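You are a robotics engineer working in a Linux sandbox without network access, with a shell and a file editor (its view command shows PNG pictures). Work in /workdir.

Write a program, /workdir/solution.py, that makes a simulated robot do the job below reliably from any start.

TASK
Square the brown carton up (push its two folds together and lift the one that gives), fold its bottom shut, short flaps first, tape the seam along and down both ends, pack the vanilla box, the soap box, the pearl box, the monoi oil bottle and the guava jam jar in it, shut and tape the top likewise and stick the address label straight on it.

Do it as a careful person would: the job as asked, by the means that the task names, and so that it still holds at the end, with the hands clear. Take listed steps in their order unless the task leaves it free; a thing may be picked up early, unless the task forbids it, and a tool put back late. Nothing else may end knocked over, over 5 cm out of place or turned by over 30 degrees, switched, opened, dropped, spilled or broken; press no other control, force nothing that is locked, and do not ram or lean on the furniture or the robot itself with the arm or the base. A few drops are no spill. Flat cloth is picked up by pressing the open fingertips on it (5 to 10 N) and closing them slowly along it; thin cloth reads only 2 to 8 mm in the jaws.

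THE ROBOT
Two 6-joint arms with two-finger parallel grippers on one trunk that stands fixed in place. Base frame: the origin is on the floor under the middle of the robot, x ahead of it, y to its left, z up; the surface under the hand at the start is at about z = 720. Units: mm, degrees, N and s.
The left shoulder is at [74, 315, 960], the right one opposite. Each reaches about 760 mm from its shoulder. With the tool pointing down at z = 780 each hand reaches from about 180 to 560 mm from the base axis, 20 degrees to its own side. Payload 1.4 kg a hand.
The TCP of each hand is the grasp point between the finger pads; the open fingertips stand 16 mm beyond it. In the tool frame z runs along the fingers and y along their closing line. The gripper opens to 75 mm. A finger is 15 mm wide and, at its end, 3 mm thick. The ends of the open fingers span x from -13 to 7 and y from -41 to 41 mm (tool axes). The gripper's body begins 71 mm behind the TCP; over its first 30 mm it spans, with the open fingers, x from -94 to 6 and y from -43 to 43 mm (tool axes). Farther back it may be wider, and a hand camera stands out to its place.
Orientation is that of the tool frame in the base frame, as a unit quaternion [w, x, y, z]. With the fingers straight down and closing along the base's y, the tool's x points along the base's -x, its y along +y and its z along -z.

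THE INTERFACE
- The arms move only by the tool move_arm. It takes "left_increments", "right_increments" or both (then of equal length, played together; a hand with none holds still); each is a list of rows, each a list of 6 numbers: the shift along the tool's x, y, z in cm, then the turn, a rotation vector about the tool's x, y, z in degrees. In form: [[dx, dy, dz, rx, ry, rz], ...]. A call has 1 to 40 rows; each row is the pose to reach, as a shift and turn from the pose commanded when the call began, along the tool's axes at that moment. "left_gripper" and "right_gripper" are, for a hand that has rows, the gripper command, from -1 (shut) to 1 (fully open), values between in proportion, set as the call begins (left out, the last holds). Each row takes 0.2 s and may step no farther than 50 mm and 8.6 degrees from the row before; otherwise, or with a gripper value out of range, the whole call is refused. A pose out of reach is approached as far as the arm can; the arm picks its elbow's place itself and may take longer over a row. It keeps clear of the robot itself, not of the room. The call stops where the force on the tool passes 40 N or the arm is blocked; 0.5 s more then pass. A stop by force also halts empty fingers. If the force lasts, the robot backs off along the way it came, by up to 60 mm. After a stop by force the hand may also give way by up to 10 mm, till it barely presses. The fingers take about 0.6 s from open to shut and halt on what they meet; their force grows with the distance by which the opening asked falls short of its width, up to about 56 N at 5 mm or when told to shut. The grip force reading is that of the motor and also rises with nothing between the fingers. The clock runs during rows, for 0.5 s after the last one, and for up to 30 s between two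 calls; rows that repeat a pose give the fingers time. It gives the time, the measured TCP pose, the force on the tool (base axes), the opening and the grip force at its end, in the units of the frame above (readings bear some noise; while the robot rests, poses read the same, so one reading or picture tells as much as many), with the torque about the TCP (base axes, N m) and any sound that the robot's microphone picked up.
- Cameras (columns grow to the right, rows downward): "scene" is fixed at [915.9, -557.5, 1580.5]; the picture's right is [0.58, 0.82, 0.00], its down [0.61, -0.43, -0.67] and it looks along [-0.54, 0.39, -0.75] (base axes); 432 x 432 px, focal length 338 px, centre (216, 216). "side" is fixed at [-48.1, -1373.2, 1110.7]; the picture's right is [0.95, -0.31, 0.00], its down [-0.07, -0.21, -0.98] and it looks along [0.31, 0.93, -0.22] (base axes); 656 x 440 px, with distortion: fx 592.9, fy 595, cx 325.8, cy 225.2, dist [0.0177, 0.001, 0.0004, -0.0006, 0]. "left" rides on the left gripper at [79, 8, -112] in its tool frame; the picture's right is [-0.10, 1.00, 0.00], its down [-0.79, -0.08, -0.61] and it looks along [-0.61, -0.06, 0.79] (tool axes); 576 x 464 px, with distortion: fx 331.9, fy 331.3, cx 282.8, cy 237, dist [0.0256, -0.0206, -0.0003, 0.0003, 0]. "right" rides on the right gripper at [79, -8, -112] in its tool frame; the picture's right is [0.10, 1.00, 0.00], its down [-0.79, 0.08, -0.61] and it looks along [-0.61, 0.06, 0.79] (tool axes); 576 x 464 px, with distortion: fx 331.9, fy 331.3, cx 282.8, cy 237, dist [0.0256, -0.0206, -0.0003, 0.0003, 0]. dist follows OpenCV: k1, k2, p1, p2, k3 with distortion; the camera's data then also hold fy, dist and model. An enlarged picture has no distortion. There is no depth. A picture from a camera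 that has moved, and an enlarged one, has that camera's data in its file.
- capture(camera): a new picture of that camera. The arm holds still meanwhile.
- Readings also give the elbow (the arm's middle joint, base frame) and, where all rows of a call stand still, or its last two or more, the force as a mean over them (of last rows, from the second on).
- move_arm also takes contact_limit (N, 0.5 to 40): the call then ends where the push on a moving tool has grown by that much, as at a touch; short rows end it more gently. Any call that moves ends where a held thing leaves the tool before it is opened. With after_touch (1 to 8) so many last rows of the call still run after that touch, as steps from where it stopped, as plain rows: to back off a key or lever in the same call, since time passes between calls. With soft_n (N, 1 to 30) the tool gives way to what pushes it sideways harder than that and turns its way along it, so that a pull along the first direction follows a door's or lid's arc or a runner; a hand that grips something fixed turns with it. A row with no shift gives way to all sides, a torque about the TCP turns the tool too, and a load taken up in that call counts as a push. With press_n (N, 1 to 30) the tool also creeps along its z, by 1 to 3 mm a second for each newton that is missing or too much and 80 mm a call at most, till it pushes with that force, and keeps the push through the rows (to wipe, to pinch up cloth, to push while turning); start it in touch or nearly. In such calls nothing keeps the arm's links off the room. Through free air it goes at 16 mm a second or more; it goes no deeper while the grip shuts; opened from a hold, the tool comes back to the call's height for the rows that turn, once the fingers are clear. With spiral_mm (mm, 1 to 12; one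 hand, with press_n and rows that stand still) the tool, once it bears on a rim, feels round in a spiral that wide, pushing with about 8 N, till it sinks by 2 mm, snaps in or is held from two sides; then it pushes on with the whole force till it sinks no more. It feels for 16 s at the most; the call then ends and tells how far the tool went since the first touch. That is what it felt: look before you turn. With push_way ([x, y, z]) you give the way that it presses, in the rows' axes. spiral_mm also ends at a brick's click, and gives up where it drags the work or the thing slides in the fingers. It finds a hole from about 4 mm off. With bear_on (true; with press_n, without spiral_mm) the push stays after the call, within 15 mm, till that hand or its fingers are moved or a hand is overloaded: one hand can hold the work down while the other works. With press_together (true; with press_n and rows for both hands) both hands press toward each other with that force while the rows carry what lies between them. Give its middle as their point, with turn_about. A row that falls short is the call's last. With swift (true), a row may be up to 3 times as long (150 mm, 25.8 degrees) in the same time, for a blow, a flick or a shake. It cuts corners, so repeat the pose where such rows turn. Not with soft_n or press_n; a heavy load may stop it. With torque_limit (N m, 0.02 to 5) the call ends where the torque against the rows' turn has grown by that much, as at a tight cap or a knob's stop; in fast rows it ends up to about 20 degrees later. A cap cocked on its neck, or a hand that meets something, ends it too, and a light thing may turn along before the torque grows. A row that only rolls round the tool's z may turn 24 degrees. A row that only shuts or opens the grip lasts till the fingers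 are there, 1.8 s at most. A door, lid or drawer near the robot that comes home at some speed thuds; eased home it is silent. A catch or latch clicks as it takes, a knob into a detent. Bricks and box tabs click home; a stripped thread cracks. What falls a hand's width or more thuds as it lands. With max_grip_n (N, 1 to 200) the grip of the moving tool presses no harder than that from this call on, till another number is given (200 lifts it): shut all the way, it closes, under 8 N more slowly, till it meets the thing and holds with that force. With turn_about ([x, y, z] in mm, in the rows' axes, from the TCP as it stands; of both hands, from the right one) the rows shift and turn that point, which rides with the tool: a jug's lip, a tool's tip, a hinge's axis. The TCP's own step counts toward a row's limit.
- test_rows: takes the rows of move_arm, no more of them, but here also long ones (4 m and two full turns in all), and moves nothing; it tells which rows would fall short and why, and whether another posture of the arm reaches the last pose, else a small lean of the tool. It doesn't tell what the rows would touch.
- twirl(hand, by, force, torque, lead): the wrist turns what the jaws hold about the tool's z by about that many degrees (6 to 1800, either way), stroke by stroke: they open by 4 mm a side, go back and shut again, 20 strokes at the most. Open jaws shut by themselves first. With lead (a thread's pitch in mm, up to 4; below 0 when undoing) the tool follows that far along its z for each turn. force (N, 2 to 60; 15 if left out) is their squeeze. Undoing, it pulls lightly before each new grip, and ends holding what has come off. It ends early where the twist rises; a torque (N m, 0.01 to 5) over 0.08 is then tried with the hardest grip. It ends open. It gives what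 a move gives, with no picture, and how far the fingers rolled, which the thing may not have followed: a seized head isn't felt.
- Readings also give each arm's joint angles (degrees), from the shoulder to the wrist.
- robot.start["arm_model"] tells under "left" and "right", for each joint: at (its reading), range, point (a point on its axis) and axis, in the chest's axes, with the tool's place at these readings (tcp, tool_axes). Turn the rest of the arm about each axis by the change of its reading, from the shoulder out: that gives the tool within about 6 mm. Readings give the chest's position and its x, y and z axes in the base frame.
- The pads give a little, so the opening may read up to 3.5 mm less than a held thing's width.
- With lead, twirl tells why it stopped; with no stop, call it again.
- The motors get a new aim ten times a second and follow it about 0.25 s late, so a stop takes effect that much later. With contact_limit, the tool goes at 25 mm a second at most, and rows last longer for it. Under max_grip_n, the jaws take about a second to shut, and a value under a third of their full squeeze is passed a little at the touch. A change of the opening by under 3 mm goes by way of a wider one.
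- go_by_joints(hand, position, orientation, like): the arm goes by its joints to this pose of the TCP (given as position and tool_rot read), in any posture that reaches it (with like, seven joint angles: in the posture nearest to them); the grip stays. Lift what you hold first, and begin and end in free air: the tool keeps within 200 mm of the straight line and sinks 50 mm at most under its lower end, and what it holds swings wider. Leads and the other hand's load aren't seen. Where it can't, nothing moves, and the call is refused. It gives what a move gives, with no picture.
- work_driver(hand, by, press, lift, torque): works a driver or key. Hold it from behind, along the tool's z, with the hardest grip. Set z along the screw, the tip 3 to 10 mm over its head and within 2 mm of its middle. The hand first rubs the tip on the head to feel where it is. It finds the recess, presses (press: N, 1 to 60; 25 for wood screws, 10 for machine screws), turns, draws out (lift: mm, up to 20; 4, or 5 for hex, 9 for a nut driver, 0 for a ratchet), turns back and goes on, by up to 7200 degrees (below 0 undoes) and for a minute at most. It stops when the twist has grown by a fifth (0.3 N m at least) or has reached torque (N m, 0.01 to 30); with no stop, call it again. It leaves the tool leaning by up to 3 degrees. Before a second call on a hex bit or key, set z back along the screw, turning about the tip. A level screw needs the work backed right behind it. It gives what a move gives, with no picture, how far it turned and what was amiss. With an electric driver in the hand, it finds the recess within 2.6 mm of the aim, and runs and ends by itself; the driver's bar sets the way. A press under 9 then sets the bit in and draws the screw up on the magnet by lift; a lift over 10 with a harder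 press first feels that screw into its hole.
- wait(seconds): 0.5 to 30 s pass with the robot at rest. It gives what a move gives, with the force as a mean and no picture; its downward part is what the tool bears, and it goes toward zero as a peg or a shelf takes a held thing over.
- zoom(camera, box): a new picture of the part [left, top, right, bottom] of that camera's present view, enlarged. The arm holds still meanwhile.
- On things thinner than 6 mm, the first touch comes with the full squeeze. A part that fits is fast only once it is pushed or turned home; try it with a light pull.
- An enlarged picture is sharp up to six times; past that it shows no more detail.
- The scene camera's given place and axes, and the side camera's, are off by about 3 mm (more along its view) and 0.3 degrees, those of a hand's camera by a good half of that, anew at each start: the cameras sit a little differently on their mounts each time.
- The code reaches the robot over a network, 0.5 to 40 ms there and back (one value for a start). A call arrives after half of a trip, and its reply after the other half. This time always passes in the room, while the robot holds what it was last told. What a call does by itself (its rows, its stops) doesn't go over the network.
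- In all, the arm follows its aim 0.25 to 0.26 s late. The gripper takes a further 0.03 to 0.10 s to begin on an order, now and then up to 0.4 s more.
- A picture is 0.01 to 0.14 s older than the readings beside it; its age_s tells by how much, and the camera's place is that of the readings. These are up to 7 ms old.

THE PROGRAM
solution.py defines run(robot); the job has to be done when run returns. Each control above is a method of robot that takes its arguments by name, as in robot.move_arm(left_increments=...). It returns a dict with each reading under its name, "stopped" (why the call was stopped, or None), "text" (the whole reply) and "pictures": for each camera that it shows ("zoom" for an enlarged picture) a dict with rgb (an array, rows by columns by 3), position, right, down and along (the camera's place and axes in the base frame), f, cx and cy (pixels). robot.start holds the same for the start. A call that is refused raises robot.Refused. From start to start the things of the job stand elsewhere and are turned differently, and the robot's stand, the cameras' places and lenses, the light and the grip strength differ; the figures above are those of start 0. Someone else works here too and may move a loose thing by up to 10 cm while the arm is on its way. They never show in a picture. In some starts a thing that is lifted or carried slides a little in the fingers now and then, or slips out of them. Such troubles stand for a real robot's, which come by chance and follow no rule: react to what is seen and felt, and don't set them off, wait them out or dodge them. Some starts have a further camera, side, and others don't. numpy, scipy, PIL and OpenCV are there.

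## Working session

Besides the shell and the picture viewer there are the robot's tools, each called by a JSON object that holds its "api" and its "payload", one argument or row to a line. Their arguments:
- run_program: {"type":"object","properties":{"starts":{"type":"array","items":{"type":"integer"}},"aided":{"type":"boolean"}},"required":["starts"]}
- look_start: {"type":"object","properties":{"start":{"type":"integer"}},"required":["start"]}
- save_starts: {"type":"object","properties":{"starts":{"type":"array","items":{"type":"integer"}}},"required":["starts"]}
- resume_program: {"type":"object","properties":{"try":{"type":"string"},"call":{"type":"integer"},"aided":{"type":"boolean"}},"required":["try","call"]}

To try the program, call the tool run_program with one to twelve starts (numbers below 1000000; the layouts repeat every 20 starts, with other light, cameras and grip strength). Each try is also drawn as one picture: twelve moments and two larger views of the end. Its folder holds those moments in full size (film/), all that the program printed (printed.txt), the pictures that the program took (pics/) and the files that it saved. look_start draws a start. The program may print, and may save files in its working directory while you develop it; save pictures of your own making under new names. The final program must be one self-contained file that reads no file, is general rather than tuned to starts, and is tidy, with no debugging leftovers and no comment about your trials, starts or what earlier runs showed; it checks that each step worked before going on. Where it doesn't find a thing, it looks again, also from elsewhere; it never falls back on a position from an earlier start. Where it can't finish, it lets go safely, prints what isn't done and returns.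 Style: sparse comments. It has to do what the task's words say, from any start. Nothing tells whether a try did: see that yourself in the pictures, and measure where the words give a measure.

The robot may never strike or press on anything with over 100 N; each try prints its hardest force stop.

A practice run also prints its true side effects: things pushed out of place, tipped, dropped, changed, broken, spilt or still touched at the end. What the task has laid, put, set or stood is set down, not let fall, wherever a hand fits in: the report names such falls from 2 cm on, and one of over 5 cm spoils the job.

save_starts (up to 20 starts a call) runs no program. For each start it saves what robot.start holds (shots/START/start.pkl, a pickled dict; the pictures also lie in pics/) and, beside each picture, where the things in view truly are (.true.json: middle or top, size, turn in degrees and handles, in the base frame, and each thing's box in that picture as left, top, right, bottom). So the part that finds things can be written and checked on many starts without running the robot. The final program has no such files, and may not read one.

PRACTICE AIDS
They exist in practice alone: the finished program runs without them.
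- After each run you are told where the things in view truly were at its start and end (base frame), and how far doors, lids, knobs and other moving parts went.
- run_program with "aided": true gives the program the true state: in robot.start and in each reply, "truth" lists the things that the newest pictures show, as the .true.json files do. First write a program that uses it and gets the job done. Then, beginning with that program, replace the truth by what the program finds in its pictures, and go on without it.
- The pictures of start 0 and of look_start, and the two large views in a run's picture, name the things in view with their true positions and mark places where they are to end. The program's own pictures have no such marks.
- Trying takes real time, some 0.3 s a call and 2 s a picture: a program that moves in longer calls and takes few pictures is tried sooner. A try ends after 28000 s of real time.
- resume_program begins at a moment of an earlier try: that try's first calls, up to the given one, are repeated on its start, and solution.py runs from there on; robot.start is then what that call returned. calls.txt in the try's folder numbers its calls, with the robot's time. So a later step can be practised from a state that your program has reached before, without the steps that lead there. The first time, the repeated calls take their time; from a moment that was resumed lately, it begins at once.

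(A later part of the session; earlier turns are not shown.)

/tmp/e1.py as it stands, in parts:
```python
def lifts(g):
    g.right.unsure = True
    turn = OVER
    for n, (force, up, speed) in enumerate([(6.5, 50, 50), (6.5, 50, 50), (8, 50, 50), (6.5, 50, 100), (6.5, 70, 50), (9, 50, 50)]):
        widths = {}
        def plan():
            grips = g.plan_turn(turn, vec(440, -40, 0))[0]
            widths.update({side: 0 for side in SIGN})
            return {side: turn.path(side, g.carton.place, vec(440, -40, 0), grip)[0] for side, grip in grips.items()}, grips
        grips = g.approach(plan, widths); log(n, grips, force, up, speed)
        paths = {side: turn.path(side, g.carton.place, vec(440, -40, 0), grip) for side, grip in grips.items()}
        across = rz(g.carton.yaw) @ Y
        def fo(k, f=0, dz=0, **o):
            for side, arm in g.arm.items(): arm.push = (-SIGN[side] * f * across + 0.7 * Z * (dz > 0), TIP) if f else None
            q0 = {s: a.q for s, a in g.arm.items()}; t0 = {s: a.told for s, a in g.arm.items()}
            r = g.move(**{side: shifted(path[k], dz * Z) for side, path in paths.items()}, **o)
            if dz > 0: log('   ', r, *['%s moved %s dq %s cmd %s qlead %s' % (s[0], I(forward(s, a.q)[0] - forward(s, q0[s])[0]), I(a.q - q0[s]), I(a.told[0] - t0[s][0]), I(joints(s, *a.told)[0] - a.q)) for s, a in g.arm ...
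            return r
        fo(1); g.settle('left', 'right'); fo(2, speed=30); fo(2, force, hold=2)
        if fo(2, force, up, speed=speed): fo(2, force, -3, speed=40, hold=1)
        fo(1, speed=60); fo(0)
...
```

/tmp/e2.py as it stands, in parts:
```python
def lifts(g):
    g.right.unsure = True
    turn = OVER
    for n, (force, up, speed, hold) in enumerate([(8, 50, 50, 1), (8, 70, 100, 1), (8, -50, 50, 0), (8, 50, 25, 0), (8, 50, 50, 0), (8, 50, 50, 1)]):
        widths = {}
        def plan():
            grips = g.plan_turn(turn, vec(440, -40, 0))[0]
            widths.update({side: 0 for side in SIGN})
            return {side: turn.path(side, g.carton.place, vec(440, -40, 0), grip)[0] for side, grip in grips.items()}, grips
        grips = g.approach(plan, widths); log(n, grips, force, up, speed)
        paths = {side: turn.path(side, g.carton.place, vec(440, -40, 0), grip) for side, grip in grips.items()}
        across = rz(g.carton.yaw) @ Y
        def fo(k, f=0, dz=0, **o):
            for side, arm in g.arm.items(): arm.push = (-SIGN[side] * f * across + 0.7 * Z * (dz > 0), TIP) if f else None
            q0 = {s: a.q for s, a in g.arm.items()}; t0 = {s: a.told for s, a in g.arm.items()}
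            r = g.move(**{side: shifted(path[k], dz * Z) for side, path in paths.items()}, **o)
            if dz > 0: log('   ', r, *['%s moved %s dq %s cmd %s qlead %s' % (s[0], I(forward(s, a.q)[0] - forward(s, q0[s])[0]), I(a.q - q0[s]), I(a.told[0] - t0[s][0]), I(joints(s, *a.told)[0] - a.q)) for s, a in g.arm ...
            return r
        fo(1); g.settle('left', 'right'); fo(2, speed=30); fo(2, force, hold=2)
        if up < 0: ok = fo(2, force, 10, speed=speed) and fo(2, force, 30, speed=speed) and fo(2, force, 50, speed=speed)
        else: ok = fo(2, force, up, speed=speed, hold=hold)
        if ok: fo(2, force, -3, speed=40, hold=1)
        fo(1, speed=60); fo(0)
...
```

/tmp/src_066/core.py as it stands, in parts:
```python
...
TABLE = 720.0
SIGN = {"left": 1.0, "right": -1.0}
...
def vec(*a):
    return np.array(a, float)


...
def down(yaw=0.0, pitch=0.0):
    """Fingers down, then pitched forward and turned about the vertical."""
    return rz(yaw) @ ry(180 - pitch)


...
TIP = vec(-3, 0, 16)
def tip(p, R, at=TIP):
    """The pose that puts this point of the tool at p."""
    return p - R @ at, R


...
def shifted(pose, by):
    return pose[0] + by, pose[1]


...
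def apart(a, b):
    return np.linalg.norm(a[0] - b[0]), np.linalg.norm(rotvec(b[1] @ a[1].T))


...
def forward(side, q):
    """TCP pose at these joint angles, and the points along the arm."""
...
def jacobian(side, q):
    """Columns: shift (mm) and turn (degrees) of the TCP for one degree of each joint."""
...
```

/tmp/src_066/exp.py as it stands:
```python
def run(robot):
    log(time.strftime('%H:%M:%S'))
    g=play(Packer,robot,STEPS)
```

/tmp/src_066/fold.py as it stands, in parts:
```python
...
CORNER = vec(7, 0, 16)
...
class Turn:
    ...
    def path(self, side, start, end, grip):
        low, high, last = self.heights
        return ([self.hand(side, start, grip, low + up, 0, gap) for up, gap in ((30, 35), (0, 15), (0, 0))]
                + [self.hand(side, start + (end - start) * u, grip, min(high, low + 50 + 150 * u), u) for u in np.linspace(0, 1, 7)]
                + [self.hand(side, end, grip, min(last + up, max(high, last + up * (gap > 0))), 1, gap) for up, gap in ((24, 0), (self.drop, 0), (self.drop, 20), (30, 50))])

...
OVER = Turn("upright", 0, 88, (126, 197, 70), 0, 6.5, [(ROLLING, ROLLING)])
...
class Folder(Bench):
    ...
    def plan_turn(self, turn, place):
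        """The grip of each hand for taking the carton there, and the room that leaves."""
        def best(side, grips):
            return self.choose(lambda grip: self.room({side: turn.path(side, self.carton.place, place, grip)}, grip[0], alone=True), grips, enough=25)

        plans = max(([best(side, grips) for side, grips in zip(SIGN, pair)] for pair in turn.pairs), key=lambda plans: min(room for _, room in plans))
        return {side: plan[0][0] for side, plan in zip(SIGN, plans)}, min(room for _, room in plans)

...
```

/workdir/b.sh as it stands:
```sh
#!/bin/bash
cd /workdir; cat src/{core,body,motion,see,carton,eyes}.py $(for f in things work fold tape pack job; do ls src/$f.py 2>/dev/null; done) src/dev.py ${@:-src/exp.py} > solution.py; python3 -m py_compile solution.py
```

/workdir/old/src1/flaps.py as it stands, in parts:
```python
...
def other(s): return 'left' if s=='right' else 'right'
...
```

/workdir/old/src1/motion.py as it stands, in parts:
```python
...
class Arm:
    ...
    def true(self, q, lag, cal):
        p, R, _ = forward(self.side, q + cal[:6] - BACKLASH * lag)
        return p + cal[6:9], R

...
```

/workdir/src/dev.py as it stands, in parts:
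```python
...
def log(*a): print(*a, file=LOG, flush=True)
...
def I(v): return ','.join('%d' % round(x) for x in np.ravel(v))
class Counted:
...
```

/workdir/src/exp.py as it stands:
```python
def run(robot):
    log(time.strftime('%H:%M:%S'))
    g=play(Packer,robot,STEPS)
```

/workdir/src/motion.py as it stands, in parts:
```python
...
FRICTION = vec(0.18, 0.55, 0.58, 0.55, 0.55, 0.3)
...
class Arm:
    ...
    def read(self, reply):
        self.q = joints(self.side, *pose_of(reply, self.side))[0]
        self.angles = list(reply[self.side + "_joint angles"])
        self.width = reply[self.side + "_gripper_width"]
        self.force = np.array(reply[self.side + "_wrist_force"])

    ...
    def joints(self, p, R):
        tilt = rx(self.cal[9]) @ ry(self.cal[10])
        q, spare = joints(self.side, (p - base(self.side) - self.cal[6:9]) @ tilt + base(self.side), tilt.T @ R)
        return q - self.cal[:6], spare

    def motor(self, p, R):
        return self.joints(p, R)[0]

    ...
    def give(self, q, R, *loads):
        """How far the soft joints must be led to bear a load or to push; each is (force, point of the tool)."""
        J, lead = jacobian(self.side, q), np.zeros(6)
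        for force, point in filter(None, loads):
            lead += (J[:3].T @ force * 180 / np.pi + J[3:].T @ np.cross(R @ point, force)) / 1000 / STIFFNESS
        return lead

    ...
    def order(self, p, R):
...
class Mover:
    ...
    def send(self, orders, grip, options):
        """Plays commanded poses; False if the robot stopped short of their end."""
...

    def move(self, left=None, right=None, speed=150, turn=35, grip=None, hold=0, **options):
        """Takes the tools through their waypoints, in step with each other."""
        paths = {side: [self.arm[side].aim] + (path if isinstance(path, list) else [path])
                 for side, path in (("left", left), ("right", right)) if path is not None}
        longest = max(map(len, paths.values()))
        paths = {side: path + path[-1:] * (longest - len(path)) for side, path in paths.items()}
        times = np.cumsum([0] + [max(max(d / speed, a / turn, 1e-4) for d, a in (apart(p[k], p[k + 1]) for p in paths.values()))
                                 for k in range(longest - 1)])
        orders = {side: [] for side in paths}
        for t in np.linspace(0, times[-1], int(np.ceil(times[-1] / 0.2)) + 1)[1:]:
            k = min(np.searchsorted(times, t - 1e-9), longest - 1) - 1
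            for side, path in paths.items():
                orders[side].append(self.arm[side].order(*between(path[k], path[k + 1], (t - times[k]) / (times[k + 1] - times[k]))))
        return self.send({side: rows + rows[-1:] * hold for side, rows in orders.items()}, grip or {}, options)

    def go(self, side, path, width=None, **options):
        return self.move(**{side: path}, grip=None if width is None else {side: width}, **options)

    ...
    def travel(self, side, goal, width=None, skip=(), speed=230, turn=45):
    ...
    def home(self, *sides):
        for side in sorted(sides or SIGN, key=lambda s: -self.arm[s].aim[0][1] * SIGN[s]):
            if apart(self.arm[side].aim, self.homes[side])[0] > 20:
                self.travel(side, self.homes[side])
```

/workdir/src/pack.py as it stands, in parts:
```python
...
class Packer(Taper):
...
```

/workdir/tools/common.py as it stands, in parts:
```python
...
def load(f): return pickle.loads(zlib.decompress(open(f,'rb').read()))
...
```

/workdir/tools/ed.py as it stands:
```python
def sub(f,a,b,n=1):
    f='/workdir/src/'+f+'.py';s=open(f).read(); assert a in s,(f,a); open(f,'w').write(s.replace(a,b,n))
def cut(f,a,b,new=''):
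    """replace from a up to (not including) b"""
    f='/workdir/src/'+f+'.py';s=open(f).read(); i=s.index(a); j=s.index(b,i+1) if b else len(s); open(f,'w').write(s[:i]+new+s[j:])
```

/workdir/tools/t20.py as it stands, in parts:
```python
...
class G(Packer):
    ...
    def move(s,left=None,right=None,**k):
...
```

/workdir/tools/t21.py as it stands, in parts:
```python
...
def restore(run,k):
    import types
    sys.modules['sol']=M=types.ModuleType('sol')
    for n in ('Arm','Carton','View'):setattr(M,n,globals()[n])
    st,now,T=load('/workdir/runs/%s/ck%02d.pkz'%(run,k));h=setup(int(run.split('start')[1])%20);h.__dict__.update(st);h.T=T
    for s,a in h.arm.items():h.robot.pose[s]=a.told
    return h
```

```bash
cd /workdir; cat > /tmp/e3.py <<'E'
def run(robot):
    g = Packer(Counted(robot))
    g.home()
    arm = g.right
    for (x, y, pitch, yaw) in ((420, -250, 60, 0), (330, -280, 40, 0), (520, -250, 65, 0), (450, -280, 20, 0), (330, -250, 10, 0)):
        R = down(yaw, pitch)
        g.travel('right', tip(vec(x, y, TABLE + 45), R, CORNER), 0)
        g.go('right', tip(vec(x, y, TABLE + 0), R, CORNER), speed=40, hold=1)
        last = ''
        for f in np.arange(2, 36, 1.0):
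            arm.push = -f * Z, TIP
            globals()['MOST_LEAD'] = 300
            ok = g.go('right', arm.aim, hold=1)
            if not ok: break
            m = forward('right', arm.q)
            last = 'f %d lead %s |%.0f| rot %.1f F %s qlead %s' % (f, I(arm.told[0] - m[0]), apart(arm.told, m[:2])[0], apart(arm.told, m[:2])[1], arm.force, joints('right', *arm.told)[0] - arm.q)
        print(x, y, pitch, ok, last)
        arm.push = None
        g.go('right', shifted(arm.pose, 50 * Z))
E
./b.sh /tmp/e3.py; python3 -c "
import json
for t in json.load(open('shots/0/pics/000_scene.true.json')) if 0 else []: pass
"; ls shots/0 shots/0/pics | head -20; grep -o '"name": "[^"]*"\|"centre": \[[^]]*\]' shots/0/pics/*scene*.true.json | paste - - | head -12
```

```text
shots/0:
pics
start.pkl

shots/0/pics:
000_left.json
000_left.png
000_left.true.json
000_right.json
000_right.png
000_right.true.json
000_scene.json
000_scene.png
000_scene.true.json
000_side.json
000_side.png
000_side.true.json
"name": "brown carton"	"centre": [405.0, 35.0, 722.0]
"name": "vanilla box"	"centre": [488.0, -574.0, 733.0]
"name": "brown carton inside"	"name": "soap box"
"centre": [349.0, 301.0, 734.0]	"name": "pearl box"
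"centre": [313.0, 402.0, 737.0]	"name": "monoi oil bottle"
"centre": [242.0, 315.0, 759.0]	"name": "guava jam jar"
"centre": [444.0, 419.0, 753.0]	"name": "address label"
"centre": [565.0, 295.0, 795.0]	"name": "brown carton back bottom flap"
"centre": [306.0, -135.0, 732.0]	"name": "brown carton front bottom flap"
"centre": [306.0, 35.0, 722.0]	"name": "brown carton right bottom flap"
"centre": [310.0, -170.0, 725.0]	"name": "brown carton left bottom flap"
"centre": [310.0, 70.0, 729.0]	"name": "brown carton back wall"
```

```bash
cd /workdir; sed -i 's/((420, -250, 60, 0), (330, -280, 40, 0), (520, -250, 65, 0), (450, -280, 20, 0), (330, -250, 10, 0))/((420, -170, 55, 20), (340, -170, 35, 20), (520, -170, 55, 20), (450, -170, 20, 20), (330, -170, 10, 20))/; s/TABLE + 45/TABLE + 60/; s/TABLE + 0)/TABLE + 12)/' /tmp/e3.py; ./b.sh /tmp/e3.py
```

```text
(no output)
```

{"api": "run_program", "payload": {
  "starts": [0],
  "aided": true
}}

```text
start 0: the program ran to its end; ended at 124 s after 123 calls; force stops 0; side effects: none; picture: runs/072_start0/film.png
truly, at the start (base frame, mm): brown carton middle [405.0, 35.0, 722.0], turned -90.0 degrees; vanilla box middle [488.0, -574.0, 733.0], turned 179.0 degrees; brown carton inside top [355.0, 35.0, 808.0], turned -90.0 degrees; soap box middle [349.0, 301.0, 734.0], turned -39.0 degrees; pearl box middle [313.0, 402.0, 737.0], turned 36.0 degrees; monoi oil bottle middle [242.0, 315.0, 759.0], turned 64.0 degrees; guava jam jar middle [444.0, 419.0, 753.0], turned -56.0 degrees; address label middle [565.0, 295.0, 795.0], turned -90.0 degrees; brown carton back bottom flap middle [306.0, -135.0, 732.0], turned to 0.0 degrees (shut 90.0, open 0.0); brown carton front bottom flap middle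 [306.0, 35.0, 722.0], turned to 0.0 degrees (shut 90.0, open 0.0); brown carton right bottom flap middle [310.0, -170.0, 725.0], turned to -0.0 degrees (shut 90.0, open 0.0); brown carton left bottom flap middle [310.0, 70.0, 729.0], turned to 0.0 degrees (shut 90.0, open 0.0); brown carton back wall middle [405.0, -135.0, 732.0], turned to 178.0 degrees (shut 90.0, open 0.0); brown carton right wall middle [405.0, -170.0, 725.0], turned to 2.0 degrees (shut 90.0, open 0.0); brown carton left wall middle [405.0, 70.0, 729.0], turned to 2.0 degrees (shut 90.0, open 0.0); brown carton back top flap middle [504.0, -135.0, 732.0], turned to 0.0 degrees (shut 90.0, open 0.0)
truly, at the end (base frame, mm): brown carton middle [409.0, 32.0, 722.0], turned -95.0 degrees; vanilla box middle [488.0, -574.0, 733.0], turned 179.0 degrees; brown carton inside top [360.0, 35.0, 809.0], turned -95.0 degrees; soap box middle [349.0, 301.0, 734.0], turned -39.0 degrees; pearl box middle [313.0, 402.0, 737.0], turned 36.0 degrees; monoi oil bottle middle [242.0, 315.0, 759.0], turned 64.0 degrees; guava jam jar middle [444.0, 419.0, 753.0], turned -56.0 degrees; address label middle [565.0, 295.0, 795.0], turned -90.0 degrees; brown carton right bottom flap middle [298.0, -165.0, 725.0], turned to -0.0 degrees (shut 90.0, open 0.0); brown carton back bottom flap middle [297.0, -130.0, 731.0], turned to 0.4 degrees (shut 90.0, open 0.0); brown carton right wall middle [393.0, -173.0, 725.0], turned to 2.0 degrees (shut 90.0, open 0.0); brown carton back wall middle [395.0, -138.0, 732.0], turned to 178.0 degrees (shut 90.0, open 0.0); brown carton back top flap middle [494.0, -146.0, 731.0], turned to 0.3 degrees (shut 90.0, open 0.0); brown carton front bottom flap middle [310.0, 39.0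, 722.0], turned to -0.0 degrees (shut 90.0, open 0.0); blue tape gun middle [424.0, -371.0, 749.0], turned 10.0 degrees; brown carton left bottom flap middle [317.0, 74.0, 729.0], turned to 0.0 degrees (shut 90.0, open 0.0)
truly, parts that move: brown carton back bottom flap turns from 90 (shut) to 0 (open) degrees: 0 at the start, 0 to 0.4 on the way, 0.4 at the end; brown carton front bottom flap turns from 90 (shut) to 0 (open) degrees: 0 at the start, 0 to 0 on the way, -0 at the end; brown carton right bottom flap turns from 90 (shut) to 0 (open) degrees: -0 at the start, -0 to -0 on the way, -0 at the end; brown carton left bottom flap turns from 90 (shut) to 0 (open) degrees: 0 at the start, 0 to 0 on the way, 0 at the end; brown carton back wall turns from 90 (shut) to 0 (open) degrees: 178 at the start, 178 to 178 on the way, 178 at the end; brown carton right wall turns from 90 (shut) to 0 (open) degrees: 2 at the start, 2 to 2 on the way, 2 at the end; brown carton left wall turns from 90 (shut) to 0 (open) degrees: 2 at the start, 2 to 2 on the way, 2 at the end; brown carton back top flap turns from 90 (shut) to 0 (open) degrees: 0 at the start, 0 to 0.4 on the way, 0.3 at the end
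420 -170 55 False f 15 lead -81,-31,-61 |106| rot 20.9 F [-1.  -0.9 13.5] qlead [-0.2  3.9  2.1 14.9 -0.1 -0.3]
340 -170 35 False f 6 lead -9,-8,-14 |19| rot 2.2 F [-5.1 -2.  21.8] qlead [-0.1  3.1  1.1 -2.2  0.6 -0.7]
520 -170 55 False f 12 lead -73,-18,-67 |101| rot 18.0 F [-0.1  0.6 10.9] qlead [ 0.   4.2  2.2 11.6  0.1 -0.2]
450 -170 20 True f 35 lead -106,-39,-61 |129| rot 21.3 F [ 4.2  0.5 35.6] qlead [-0.2  9.4  5.9  6.1  0.5 -0. ]
330 -170 10 True f 35 lead -43,-25,-34 |60| rot 8.1 F [ 4.1  2.1 30.8] qlead [-0.1  6.   4.3 -2.3  1.2 -0. ]
```

```bash
cd /workdir; python3 - <<'E'
s=open('/tmp/e1.py').read()
s=s.replace("for n, (force, up, speed) in enumerate([(6.5, 50, 50), (6.5, 50, 50), (8, 50, 50), (6.5, 50, 100), (6.5, 70, 50), (9, 50, 50)]):","for n, (force, up, speed, last) in enumerate([(8, 50, 50, (0,1,0)), (8, 70, 100, (0,1,0)), (8, 50, 50, (0,0,-1)), (8, 70, 100, (0,0,-1)), (8, 50, 50, (0,3,0)), (8, 50, 50, (0,0,0))]):")
s=s.replace("            r = g.move(**{side: shifted(path[k], dz * Z) for side, path in paths.items()}, **o)","""            send = g.send
            def send2(orders, grip, options):
                return send({s: rows + [shifted(rows[-1], -SIGN[s] * last[1] * across + last[2] * Z)] for s, rows in orders.items()}, grip, options)
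            if dz > 0: g.send = send2
            r = g.move(**{side: shifted(path[k], dz * Z) for side, path in paths.items()}, **o)
            g.__dict__.pop('send', None)""").replace("log(n, grips, force, up, speed)","log(n, force, up, speed, last)")
open('/tmp/e2.py','w').write(s)
E
./b.sh /tmp/e2.py
```

```text
(no output)
```

{"api": "resume_program", "payload": {
  "try": "064_start24",
  "call": 234,
  "aided": true
}}

```text
start 24: the program ran to its end; ended at 528 s after 81 calls; force stops 0; side effects: none; picture: runs/073_start24/film.png
truly, at the start (base frame, mm): brown carton middle [505.0, -15.0, 722.0], turned -90.0 degrees; vanilla box middle [598.0, -626.0, 733.0], turned 85.0 degrees; brown carton inside top [455.0, -15.0, 808.0], turned -90.0 degrees; soap box middle [423.0, 372.0, 734.0], turned -88.0 degrees; pearl box middle [570.0, 337.0, 737.0], turned -66.0 degrees; monoi oil bottle middle [371.0, 208.0, 759.0], turned 152.0 degrees; guava jam jar middle [494.0, 256.0, 753.0], turned -117.0 degrees; address label middle [665.0, 245.0, 795.0], turned -90.0 degrees; brown carton back bottom flap middle [406.0, -185.0, 732.0], turned to 0.0 degrees (shut 90.0, open 0.0); brown carton front bottom flap middle [406.0, -15.0, 722.0], turned to 0.0 degrees (shut 90.0, open 0.0); brown carton right bottom flap middle [410.0, -220.0, 725.0], turned to -0.0 degrees (shut 90.0, open 0.0); brown carton left bottom flap middle [410.0, 20.0, 729.0], turned to 0.0 degrees (shut 90.0, open 0.0); brown carton back wall middle [505.0, -185.0, 732.0], turned to 178.0 degrees (shut 90.0, open 0.0); brown carton right wall middle [505.0, -220.0, 725.0], turned to 2.0 degrees (shut 90.0, open 0.0); brown carton left wall middle [505.0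, 20.0, 729.0], turned to 2.0 degrees (shut 90.0, open 0.0); brown carton back top flap middle [604.0, -185.0, 732.0], turned to 0.0 degrees (shut 90.0, open 0.0)
truly, at the end (base frame, mm): brown carton middle [365.0, -77.0, 861.0], turned -152.0 degrees; vanilla box middle [598.0, -626.0, 733.0], turned 85.0 degrees; brown carton inside top [406.0, -154.0, 911.0], turned -152.0 degrees; soap box middle [423.0, 372.0, 734.0], turned -88.0 degrees; pearl box middle [570.0, 337.0, 737.0], turned -66.0 degrees; monoi oil bottle middle [371.0, 208.0, 759.0], turned 152.0 degrees; guava jam jar middle [494.0, 256.0, 753.0], turned -117.0 degrees; address label middle [665.0, 245.0, 795.0], turned -90.0 degrees; brown carton back wall middle [440.0, -234.0, 861.0], turned to 92.3 degrees (shut 90.0, open 0.0); brown carton front bottom flap middle [385.0, -115.0, 917.0], turned to 90.2 degrees (shut 90.0, open 0.0); brown carton back bottom flap middle [420.0, -196.0, 917.0], turned to 89.8 degrees (shut 90.0, open 0.0); brown carton front top flap middle [366.0, -77.0, 763.0], turned to 0.8 degrees (shut 90.0, open 0.0); brown carton back top flap middle [440.0, -234.0, 763.0], turned to 0.1 degrees (shut 90.0, open 0.0); brown carton right bottom flap middle [334.0, -193.0, 913.0], turned to 89.9 degrees (shut 90.0, open 0.0); brown carton left bottom flap middle [472.0, -118.0, 913.0], turned to 89.9 degrees (shut 90.0, open 0.0); brown carton right wall middle [295.0, -212.0, 861.0], turned to 87.7 degrees (shut 90.0, open 0.0)
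truly, parts that move: brown carton back bottom flap turns from 90 (shut) to 0 (open) degrees: 0 at the start, 0 to 90.1 on the way, 89.8 at the end; brown carton front bottom flap turns from 90 (shut) to 0 (open) degrees: 0 at the start, 0 to 90.3 on the way, 90.2 at the end; brown carton right bottom flap turns from 90 (shut) to 0 (open) degrees: -0 at the start, -0 to 90.7 on the way, 89.9 at the end; brown carton left bottom flap turns from 90 (shut) to 0 (open) degrees: 0 at the start, 0 to 90.3 on the way, 89.9 at the end; brown carton back wall turns from 90 (shut) to 0 (open) degrees: 178 at the start, 92.2 to 178 on the way, 92.3 at the end; brown carton right wall turns from 90 (shut) to 0 (open) degrees: 2 at the start, 2 to 87.8 on the way, 87.7 at the end; brown carton left wall turns from 90 (shut) to 0 (open) degrees: 2 at the start, 2 to 87.8 on the way, 87.7 at the end; brown carton back top flap turns from 90 (shut) to 0 (open) degrees: 0 at the start, -0.8 to 0.9 on the way, 0.1 at the end
```

```bash
cd /workdir; grep -v SAW runs/073_start24/log.txt | cut -c1-200 | grep 'blocked\|True\|False\|^[0-9] '
```

```text
0 8 50 50 (0, 1, 0)
    True l moved -2,2,42 dq 0,-11,-1,13,0,0 cmd 0,0,67 qlead 3,-2,-2,-3,-5,1 r moved 0,1,51 dq 0,-10,-4,13,0,0 cmd 6,1,58 qlead 2,-1,0,2,-6,1
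1 8 70 100 (0, 1, 0)
  ! 470.2 ['stopped in row 5 (left hand): the arm was blocked (hand on something outside); the commanded pose is now the measured one']
    False l moved -5,7,49 dq 0,-14,-2,20,1,0 cmd 16,39,35 qlead 0,0,0,0,0,0 r moved 6,-4,71 dq 0,-12,-6,17,1,1 cmd 23,-32,63 qlead 0,0,0,0,0,0
2 8 50 50 (0, 0, -1)
  ! 482.5 ['stopped in row 6 (left hand): the arm was blocked (hand on something outside); the commanded pose is now the measured one']
    False l moved -3,8,35 dq 0,-11,-1,14,1,0 cmd 9,33,22 qlead 0,0,0,0,0,0 r moved 3,-3,48 dq 0,-7,-5,12,1,0 cmd 16,-22,44 qlead 0,0,0,0,0,0
3 8 70 100 (0, 0, -1)
  ! 496.4 ['stopped in row 5 (left hand): the arm was blocked (hand on something outside); the commanded pose is now the measured one']
    False l moved -5,8,55 dq 0,-15,-2,19,0,0 cmd 5,34,42 qlead 0,0,0,0,0,0 r moved 3,-2,70 dq 0,-7,-7,14,1,0 cmd 16,-23,63 qlead 0,0,0,0,0,0
4 8 50 50 (0, 3, 0)
    True l moved -3,2,38 dq 0,-10,-1,14,-1,0 cmd 2,-1,65 qlead 1,-1,-3,-3,-3,1 r moved 0,4,55 dq 0,-6,-5,11,-1,0 cmd 4,3,59 qlead 2,-1,1,3,-2,0
5 8 50 50 (0, 0, 0)
  ! 525.0 ['stopped in row 6 (left hand): the arm was blocked (hand on something outside); the commanded pose is now the measured one']
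    False l moved -4,7,34 dq 0,-10,-1,14,0,1 cmd 2,33,21 qlead 0,0,0,0,0,0 r moved 2,0,49 dq 0,-4,-5,10,0,0 cmd 19,-20,44 qlead 0,0,0,0,0,0
```

```bash
cd /workdir; python3 - <<'E'
exec(open('tools/ed.py').read())
sub('motion','def move(self, left=None, right=None, speed=150, turn=35, grip=None, hold=0, **options):\n        """Takes the tools through their waypoints, in step with each other."""','def move(self, left=None, right=None, speed=150, turn=35, grip=None, dwell=0, hold=0, **options):\n        """Takes the tools through their waypoints, in step with each other; they dwell so many rows before and hold after."""')
sub('motion','        orders = {side: [] for side in paths}\n        for t in','        orders = {side: [self.arm[side].order(*path[0]) for _ in range(dwell)] for side, path in paths.items()}\n        for t in')
s=open('/tmp/e1.py').read()
s=s.replace("[(6.5, 50, 50), (6.5, 50, 50), (8, 50, 50), (6.5, 50, 100), (6.5, 70, 50), (9, 50, 50)]","[(8, 50, 50), (8, 70, 100), (8, 50, 50), (8, 70, 50), (6.5, 50, 50), (6.5, 70, 50)]")
s=s.replace("; fo(2, force, hold=2)\n","\n").replace("if fo(2, force, up, speed=speed)","if fo(2, force, up, speed=speed, dwell=4)")
open('/tmp/e2.py','w').write(s)
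E
./b.sh /tmp/e2.py
```

```text
(no output)
```

{"api": "resume_program", "payload": {
  "try": "064_start24",
  "call": 234,
  "aided": true
}}

```text
start 24: the program ran to its end; ended at 528 s after 75 calls; force stops 0; side effects: none; picture: runs/074_start24/film.png
truly, at the start (base frame, mm): brown carton middle [505.0, -15.0, 722.0], turned -90.0 degrees; vanilla box middle [598.0, -626.0, 733.0], turned 85.0 degrees; brown carton inside top [455.0, -15.0, 808.0], turned -90.0 degrees; soap box middle [423.0, 372.0, 734.0], turned -88.0 degrees; pearl box middle [570.0, 337.0, 737.0], turned -66.0 degrees; monoi oil bottle middle [371.0, 208.0, 759.0], turned 152.0 degrees; guava jam jar middle [494.0, 256.0, 753.0], turned -117.0 degrees; address label middle [665.0, 245.0, 795.0], turned -90.0 degrees; brown carton back bottom flap middle [406.0, -185.0, 732.0], turned to 0.0 degrees (shut 90.0, open 0.0); brown carton front bottom flap middle [406.0, -15.0, 722.0], turned to 0.0 degrees (shut 90.0, open 0.0); brown carton right bottom flap middle [410.0, -220.0, 725.0], turned to -0.0 degrees (shut 90.0, open 0.0); brown carton left bottom flap middle [410.0, 20.0, 729.0], turned to 0.0 degrees (shut 90.0, open 0.0); brown carton back wall middle [505.0, -185.0, 732.0], turned to 178.0 degrees (shut 90.0, open 0.0); brown carton right wall middle [505.0, -220.0, 725.0], turned to 2.0 degrees (shut 90.0, open 0.0); brown carton left wall middle [505.0, 20.0, 729.0], turned to 2.0 degrees (shut 90.0, open 0.0); brown carton back top flap middle [604.0, -185.0, 732.0], turned to 0.0 degrees (shut 90.0, open 0.0)
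truly, at the end (base frame, mm): brown carton middle [381.0, -71.0, 861.0], turned -160.0 degrees; vanilla box middle [598.0, -626.0, 733.0], turned 85.0 degrees; brown carton inside top [411.0, -152.0, 911.0], turned -160.0 degrees; soap box middle [423.0, 372.0, 734.0], turned -88.0 degrees; pearl box middle [570.0, 337.0, 737.0], turned -66.0 degrees; monoi oil bottle middle [371.0, 208.0, 759.0], turned 152.0 degrees; guava jam jar middle [494.0, 256.0, 753.0], turned -117.0 degrees; address label middle [665.0, 245.0, 795.0], turned -90.0 degrees; brown carton back wall middle [435.0, -236.0, 861.0], turned to 92.3 degrees (shut 90.0, open 0.0); brown carton back bottom flap middle [420.0, -195.0, 917.0], turned to 89.8 degrees (shut 90.0, open 0.0); brown carton front bottom flap middle [396.0, -111.0, 917.0], turned to 90.2 degrees (shut 90.0, open 0.0); brown carton back top flap middle [435.0, -236.0, 763.0], turned to 0.3 degrees (shut 90.0, open 0.0); brown carton front top flap middle [381.0, -72.0, 763.0], turned to 2.0 degrees (shut 90.0, open 0.0); brown carton right bottom flap middle [335.0, -182.0, 913.0], turned to 90.0 degrees (shut 90.0, open 0.0); brown carton left bottom flap middle [481.0, -124.0, 913.0], turned to 89.9 degrees (shut 90.0, open 0.0); brown carton right wall middle [294.0, -196.0, 861.0], turned to 87.7 degrees (shut 90.0, open 0.0)
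truly, parts that move: brown carton back bottom flap turns from 90 (shut) to 0 (open) degrees: 0 at the start, 0 to 90.1 on the way, 89.8 at the end; brown carton front bottom flap turns from 90 (shut) to 0 (open) degrees: 0 at the start, 0 to 90.3 on the way, 90.2 at the end; brown carton right bottom flap turns from 90 (shut) to 0 (open) degrees: -0 at the start, -0 to 90.7 on the way, 90 at the end; brown carton left bottom flap turns from 90 (shut) to 0 (open) degrees: 0 at the start, 0 to 90.3 on the way, 89.9 at the end; brown carton back wall turns from 90 (shut) to 0 (open) degrees: 178 at the start, 92.2 to 178 on the way, 92.3 at the end; brown carton right wall turns from 90 (shut) to 0 (open) degrees: 2 at the start, 2 to 87.8 on the way, 87.7 at the end; brown carton left wall turns from 90 (shut) to 0 (open) degrees: 2 at the start, 2 to 87.8 on the way, 87.7 at the end; brown carton back top flap turns from 90 (shut) to 0 (open) degrees: 0 at the start, -0.3 to 0.9 on the way, 0.3 at the end
```

```bash
cd /workdir; grep -v SAW runs/074_start24/log.txt | cut -c1-200 | grep -B1 'blocked\|True\|False' | grep -v '^--'
```

```text
m244 t453 lifts/fo l e3,2,2 F-1,2,1 r e0,-3,-2 F2,-2,-2  brow=428,-53,861,-177,90
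  ! 456.8 ['stopped in row 10 (left hand): the arm was blocked (hand on something outside); the commanded pose is now the measured one']
m245 t456 lifts/fo l e0,0,0 F0,0,-1 r e0,0,0 F1,1,0  brow=412,-52,861,-172,90
    False l moved -3,6,32 dq 0,-11,-1,15,1,0 cmd 3,10,41 qlead 0,0,0,0,0,0 r moved 3,0,51 dq 1,-10,-4,13,1,1 cmd 4,-3,48 qlead 0,0,0,0,0,0
m256 t465 lifts/fo l e3,2,4 F-1,4,2 r e0,-2,1 F2,-2,0  brow=413,-55,861,-172,90 ftf=0
  ! 468.1 ['stopped in row 9 (left hand): the arm was blocked (hand on something outside); the commanded pose is now the measured one']
m257 t468 lifts/fo l e0,0,0 F0,0,0 r e0,0,0 F0,0,-1  brow=399,-57,861,-168,90
    False l moved -3,7,58 dq 0,-16,-2,20,0,1 cmd -3,4,70 qlead 0,0,0,0,0,0 r moved 0,0,68 dq 0,-12,-6,17,1,0 cmd -3,3,69 qlead 0,0,0,0,0,0
m268 t476 lifts/fo l e4,0,9 F-2,4,2 r e1,-4,2 F2,-3,0  brow=403,-59,861,-168,90
  ! 479.9 ['stopped in row 10 (left hand): the arm was blocked (hand on something outside); the commanded pose is now the measured one']
m269 t479 lifts/fo l e0,0,0 F-1,0,0 r e0,0,0 F0,0,0  brow=393,-62,861,-167,90
    False l moved -3,5,40 dq 0,-12,-1,15,0,1 cmd -2,3,52 qlead 0,0,0,0,0,0 r moved 0,-2,48 dq 0,-8,-4,12,1,1 cmd 0,1,49 qlead 0,0,0,0,0,0
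m281 t496 lifts/fo l e-1,0,0 F-2,6,-4 r e-2,1,0 F2,-7,-2  brow=388,-61,923,-165,87
    True l moved -4,0,66 dq 0,-16,-2,19,-1,0 cmd -10,-29,112 qlead 1,-1,-2,-3,-3,1 r moved -4,4,71 dq 0,-8,-8,18,0,-1 cmd -13,26,84 qlead 2,-2,1,1,-3,2
m293 t507 lifts/fo l e2,0,3 F-1,2,2 r e-1,-4,-2 F2,-3,0  brow=392,-68,861,-164,90
  ! 510.1 ['stopped in row 9 (left hand): the arm was blocked (hand on something outside); the commanded pose is now the measured one']
m294 t510 lifts/fo l e0,0,0 F-1,1,0 r e0,0,0 F-1,1,0  brow=381,-69,861,-161,90
    False l moved -3,6,38 dq 0,-11,-1,14,1,0 cmd -1,3,50 qlead 0,0,0,0,0,0 r moved 0,1,50 dq 0,-6,-4,10,0,1 cmd -3,2,48 qlead 0,0,0,0,0,0
m306 t523 lifts/fo l e1,3,-5 F-2,5,-3 r e-3,3,0 F1,-4,-2  brow=379,-68,921,-160,86
    True l moved -1,1,65 dq 0,-15,-3,18,-1,0 cmd -5,-24,106 qlead 1,-1,-2,-3,-2,1 r moved -1,6,73 dq 1,-7,-6,14,-1,0 cmd -10,19,82 qlead 1,-1,0,3,-2,-1
```

```bash
cd /workdir; cat tools/t21.py | head -50; for d in runs/06[348]_*; do n=$(grep -n '== 6 turn_over' $d/log.txt | cut -d: -f1); [ -z "$n" ] && continue; echo "$d $(sed -n "$n,\$p" $d/log.txt | grep -m1 SAW | cut -c1-70) | $(sed -n "$n,\$p" $d/log.txt | grep 'turn_carton/follow' | sed -n 4,6p | sed -E 's/.*follow (l e[^ ]*) F[^ ]* (r e[^ ]*).*/\1 \2;/' | tr '\n' ' ')"; done
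```

```text
import sys;sys.argv=sys.argv[:1];__name__='x';exec(open('tools/t20.py').read())
g=setup(0)
def show(side,path):
    for p in path:
        q,sp=g.arm[side].joints(*p);print(side[0],I(p[0]),'q',I(q),'spare %.0f'%sp,'m %.0f'%g.arm[side].margin(*p))
def part(i,nh=0):
    for n,k in(('upper',6),('fore',7),('wrist',4),('motor',2),('palm',len(PALM)-1),('cam',1),('finger',2*len(FINGER))):
        if i<k:return n+str(i)
        i-=k
    return 'held'
def why(s,paths,width=0,skip=("carton","table"),alone=False,also=(),held=NOTHING):
    out=[]
    for side,path in paths.items():
        P=stack(path);m=s.arm[side].margin(*P);k=m.argmin();q,sp=s.arm[side].joints(*path[k]);out.append((2.5*m[k],'reach %s#%d q%s sp%d'%(side[0],k,I(q),sp)))
        B=s.arm[side].balls(P,each(width,side),held if side==list(paths)[-1] else NOTHING)
        named=[(n,b) for n,bs in s.blocks.items() if n not in skip for b in bs]+[('also%d'%i,b) for i,b in enumerate(also)]
        for n,b in named:
            d=block_gap(B[:,6:,None,:],[b]);k,i=np.unravel_index(d.argmin(),d.shape);out.append((d.min(),'%s %s#%d %s'%(n,side[0],k,part(i+6))))
        d=B[:,6:19+len(PALM),2]-B[:,6:19+len(PALM),3]-TABLE;out.append((d.min(),'table'))
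    return ' | '.join('%d %s'%o for o in sorted(out)[:3])
def restore(run,k):
    import types
    sys.modules['sol']=M=types.ModuleType('sol')
    for n in ('Arm','Carton','View'):setattr(M,n,globals()[n])
    st,now,T=load('/workdir/runs/%s/ck%02d.pkz'%(run,k));h=setup(int(run.split('start')[1])%20);h.__dict__.update(st);h.T=T
    for s,a in h.arm.items():h.robot.pose[s]=a.told
    return h
runs/063_start22   SAW v63 83 legs [417.8 -91.1   3.6] w91 87,86,92,91 0,-1,1,2 off 3  | l e16,-3,31 r e-12,3,-15; l e2,-2,9 r e3,-1,1; l e-24,-5,-8 r e17,5,21; 
runs/063_start24   SAW v76 87 legs [ 399.7 -122.8    7.8] w94 88,87,91,41 2,0,1,-1 off  | l e0,0,0 r e0,0,0; l e0,0,0 r e0,0,0; l e-8,-36,42 r e-24,32,19; 
runs/063_start29   SAW v64 83 legs [400.5 -60.3   5.3] w92 84,94,90,90 3,0,0,0 off 2  | l e-7,0,-4 r e5,2,8; l e-17,-2,-12 r e9,2,18; l e-2,-4,7 r e0,0,1; 
runs/064_start21   SAW v59 90 legs [406.1 -94.4   6.5] w92 83,90,90,90 -2,-3,0,-1 off 3 | l e-6,1,-9 r e4,-1,8; l e-3,4,0 r e4,-5,4; l e-3,1,-1 r e3,-1,3; 
runs/064_start24   SAW v59 84 legs [ 430.  -138.9    3. ] w93 89,90,88,90 -1,0,2,-1 off | l e0,0,0 r e0,0,0; 
runs/064_start27   SAW v62 93 legs [415.2 -68.5   5. ] w92 90,90,88,90 1,5,0,0 off 2 ft | l e-1,1,-1 r e-1,0,-1; l e1,5,2 r e1,-4,1; l e1,-1,2 r e0,1,0; 
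runs/064_start29   SAW v63 74/73/68 legs [415.6 -74.5   6.3] w93 91,90,91,90 4,0,0,0 of | l e-2,3,-5 r e3,2,2; l e6,3,5 r e-1,-2,-3; l e-2,0,-3 r e0,2,1; 
runs/064_start31   SAW v56 92 legs [ 407.7 -102.     5.2] w93 83,90,92,90 4,7,5,-1 off  | l e2,1,4 r e5,-2,1; l e2,5,4 r e11,-5,5; l e1,-2,3 r e4,-1,1; 
runs/068_start41   SAW v67 89 legs [386.6 -93.6   5.4] w92 85,90,90,90 2,4,0,1 off 0  | l e0,1,-2 r e3,-2,6; l e1,6,-4 r e4,-4,6; l e1,1,-6 r e4,0,4; 
runs/068_start43   SAW v61 85 legs [ 460.5 -131.9    4.2] w93 89,90,89,90 0,0,4,0 off 1 | l e-1,1,3 r e0,0,-3; l e0,2,4 r e5,-6,5; l e-4,-4,1 r e0,1,1; 
runs/068_start44   SAW v59 80 legs [ 408.9 -116.1    3.1] w92 91,90,90,90 1,0,-1,-1 off | l e-1,2,-8 r e4,2,3; l e-1,3,-1 r e5,-4,0; l e-1,0,-1 r e3,1,-3; 
runs/068_start47   SAW v63 94 legs [ 418.2 -101.5    4.2] w92 86,90,88,90 0,2,1,-1 off  | l e0,2,-3 r e-1,0,-3; l e0,5,1 r e2,-5,1; l e2,0,1 r e-3,0,-2; 
runs/068_start51   SAW v56 90 legs [399.9 -95.6   6. ] w92 86,90,93,90 2,1,4,-1 off 2  | l e0,2,-1 r e0,-2,-2; l e-3,6,0 r e2,-5,7; l e-1,-1,1 r e2,0,2; 
```

```bash
cd /workdir; ./b.sh; cat > tools/t43.py <<'E'
exec(open('tools/t21.py').read())
import glob,os
for d in sorted(glob.glob('runs/06[348]_*')):
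    if not os.path.exists(d+'/ck06.pkz'): continue
    h=restore(d[5:],6)
    place=vec(max(400,h.edge+110),-40,0)
    grips,room=h.plan_turn(OVER,place)
    out=[]
    for side in SIGN:
        a=h.arm[side];path=OVER.path(side,h.carton.place,place,grips[side]);o=[]
        for k in (3,4,6,9):
            q=a.motor(*path[k]);J=jacobian(side,q)[:3]
            sq=J@a.give(q,path[k][1],(-SIGN[side]*6.5*Y,TIP));up=J@a.give(q,path[k][1],(Z,TIP))
            dq=np.sign(a.motor(*shifted(path[k],Z))-q);fr=J@(dq*FRICTION)
            o.append('%s c%.1f f%d'%(I(sq),up[2],fr[2]))
        out.append('%s %s %s'%(side[0],grips[side][2],' ; '.join(o[:2])))
    print(d[5:],I(h.carton.place),'%.0f'%room,' | '.join(out))
E
OMP_NUM_THREADS=1 python3 tools/t43.py
```

```text
063_start22 419,-89,5 -17 l (55, 0) -11,-27,17 c9.4 f5 ; -9,-24,17 c8.4 f6 | r (55, 0) -12,21,6 c5.2 f4 ; -11,19,7 c4.6 f4
063_start24 401,-123,8 5 l (55, 0) -13,-26,17 c9.9 f5 ; -11,-23,18 c9.5 f6 | r (55, 0) -11,20,6 c4.4 f6 ; -10,19,7 c4.1 f6
063_start29 403,-61,5 -10 l (55, 0) -10,-24,16 c8.8 f5 ; -9,-21,15 c7.7 f5 | r (75, 20) -13,19,3 c5.9 f4 ; -13,18,5 c5.4 f5
064_start21 408,-96,5 7 l (65, 10) -12,-27,16 c9.6 f5 ; -10,-24,17 c8.9 f6 | r (55, 0) -11,21,6 c5.1 f5 ; -10,20,8 c4.4 f6
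064_start24 429,-141,4 6 l (55, 0) -14,-26,16 c10.5 f6 ; -12,-23,17 c9.7 f6 | r (55, 0) -11,22,5 c4.6 f3 ; -11,21,7 c4.2 f6
064_start27 413,-69,5 30 l (55, 0) -9,-26,17 c8.4 f5 ; -8,-22,15 c7.2 f6 | r (55, 0) -11,19,7 c5.1 f5 ; -10,18,8 c4.5 f6
064_start29 417,-75,6 -7 l (55, 0) -10,-25,16 c9.1 f5 ; -9,-22,16 c7.9 f5 | r (75, 20) -13,21,3 c6.1 f4 ; -13,20,4 c5.9 f5
064_start31 403,-103,5 26 l (55, 0) -10,-25,18 c9.2 f5 ; -9,-21,17 c8.1 f6 | r (55, 0) -11,20,6 c4.6 f5 ; -10,19,7 c4.2 f6
068_start41 387,-94,5 8 l (65, 10) -11,-26,16 c9.4 f5 ; -9,-24,17 c8.9 f5 | r (55, 0) -11,20,6 c4.9 f3 ; -10,19,8 c4.3 f4
068_start43 460,-132,4 14 l (55, 0) -14,-29,17 c10.5 f6 ; -12,-27,17 c9.4 f7 | r (55, 0) -11,23,5 c5.1 f6 ; -11,23,7 c4.7 f6
068_start44 409,-116,3 13 l (55, 0) -13,-25,16 c10.1 f5 ; -11,-22,17 c9.4 f6 | r (55, 0) -12,21,5 c4.7 f5 ; -11,19,6 c4.2 f6
068_start47 418,-102,4 33 l (55, 0) -9,-27,18 c8.8 f6 ; -8,-23,17 c7.6 f6 | r (55, 0) -12,20,6 c4.8 f6 ; -11,19,7 c4.4 f6
068_start51 398,-96,6 26 l (55, 0) -10,-25,18 c9.2 f5 ; -9,-21,17 c8.1 f6 | r (55, 0) -11,20,6 c4.6 f5 ; -10,18,7 c4.2 f6
```

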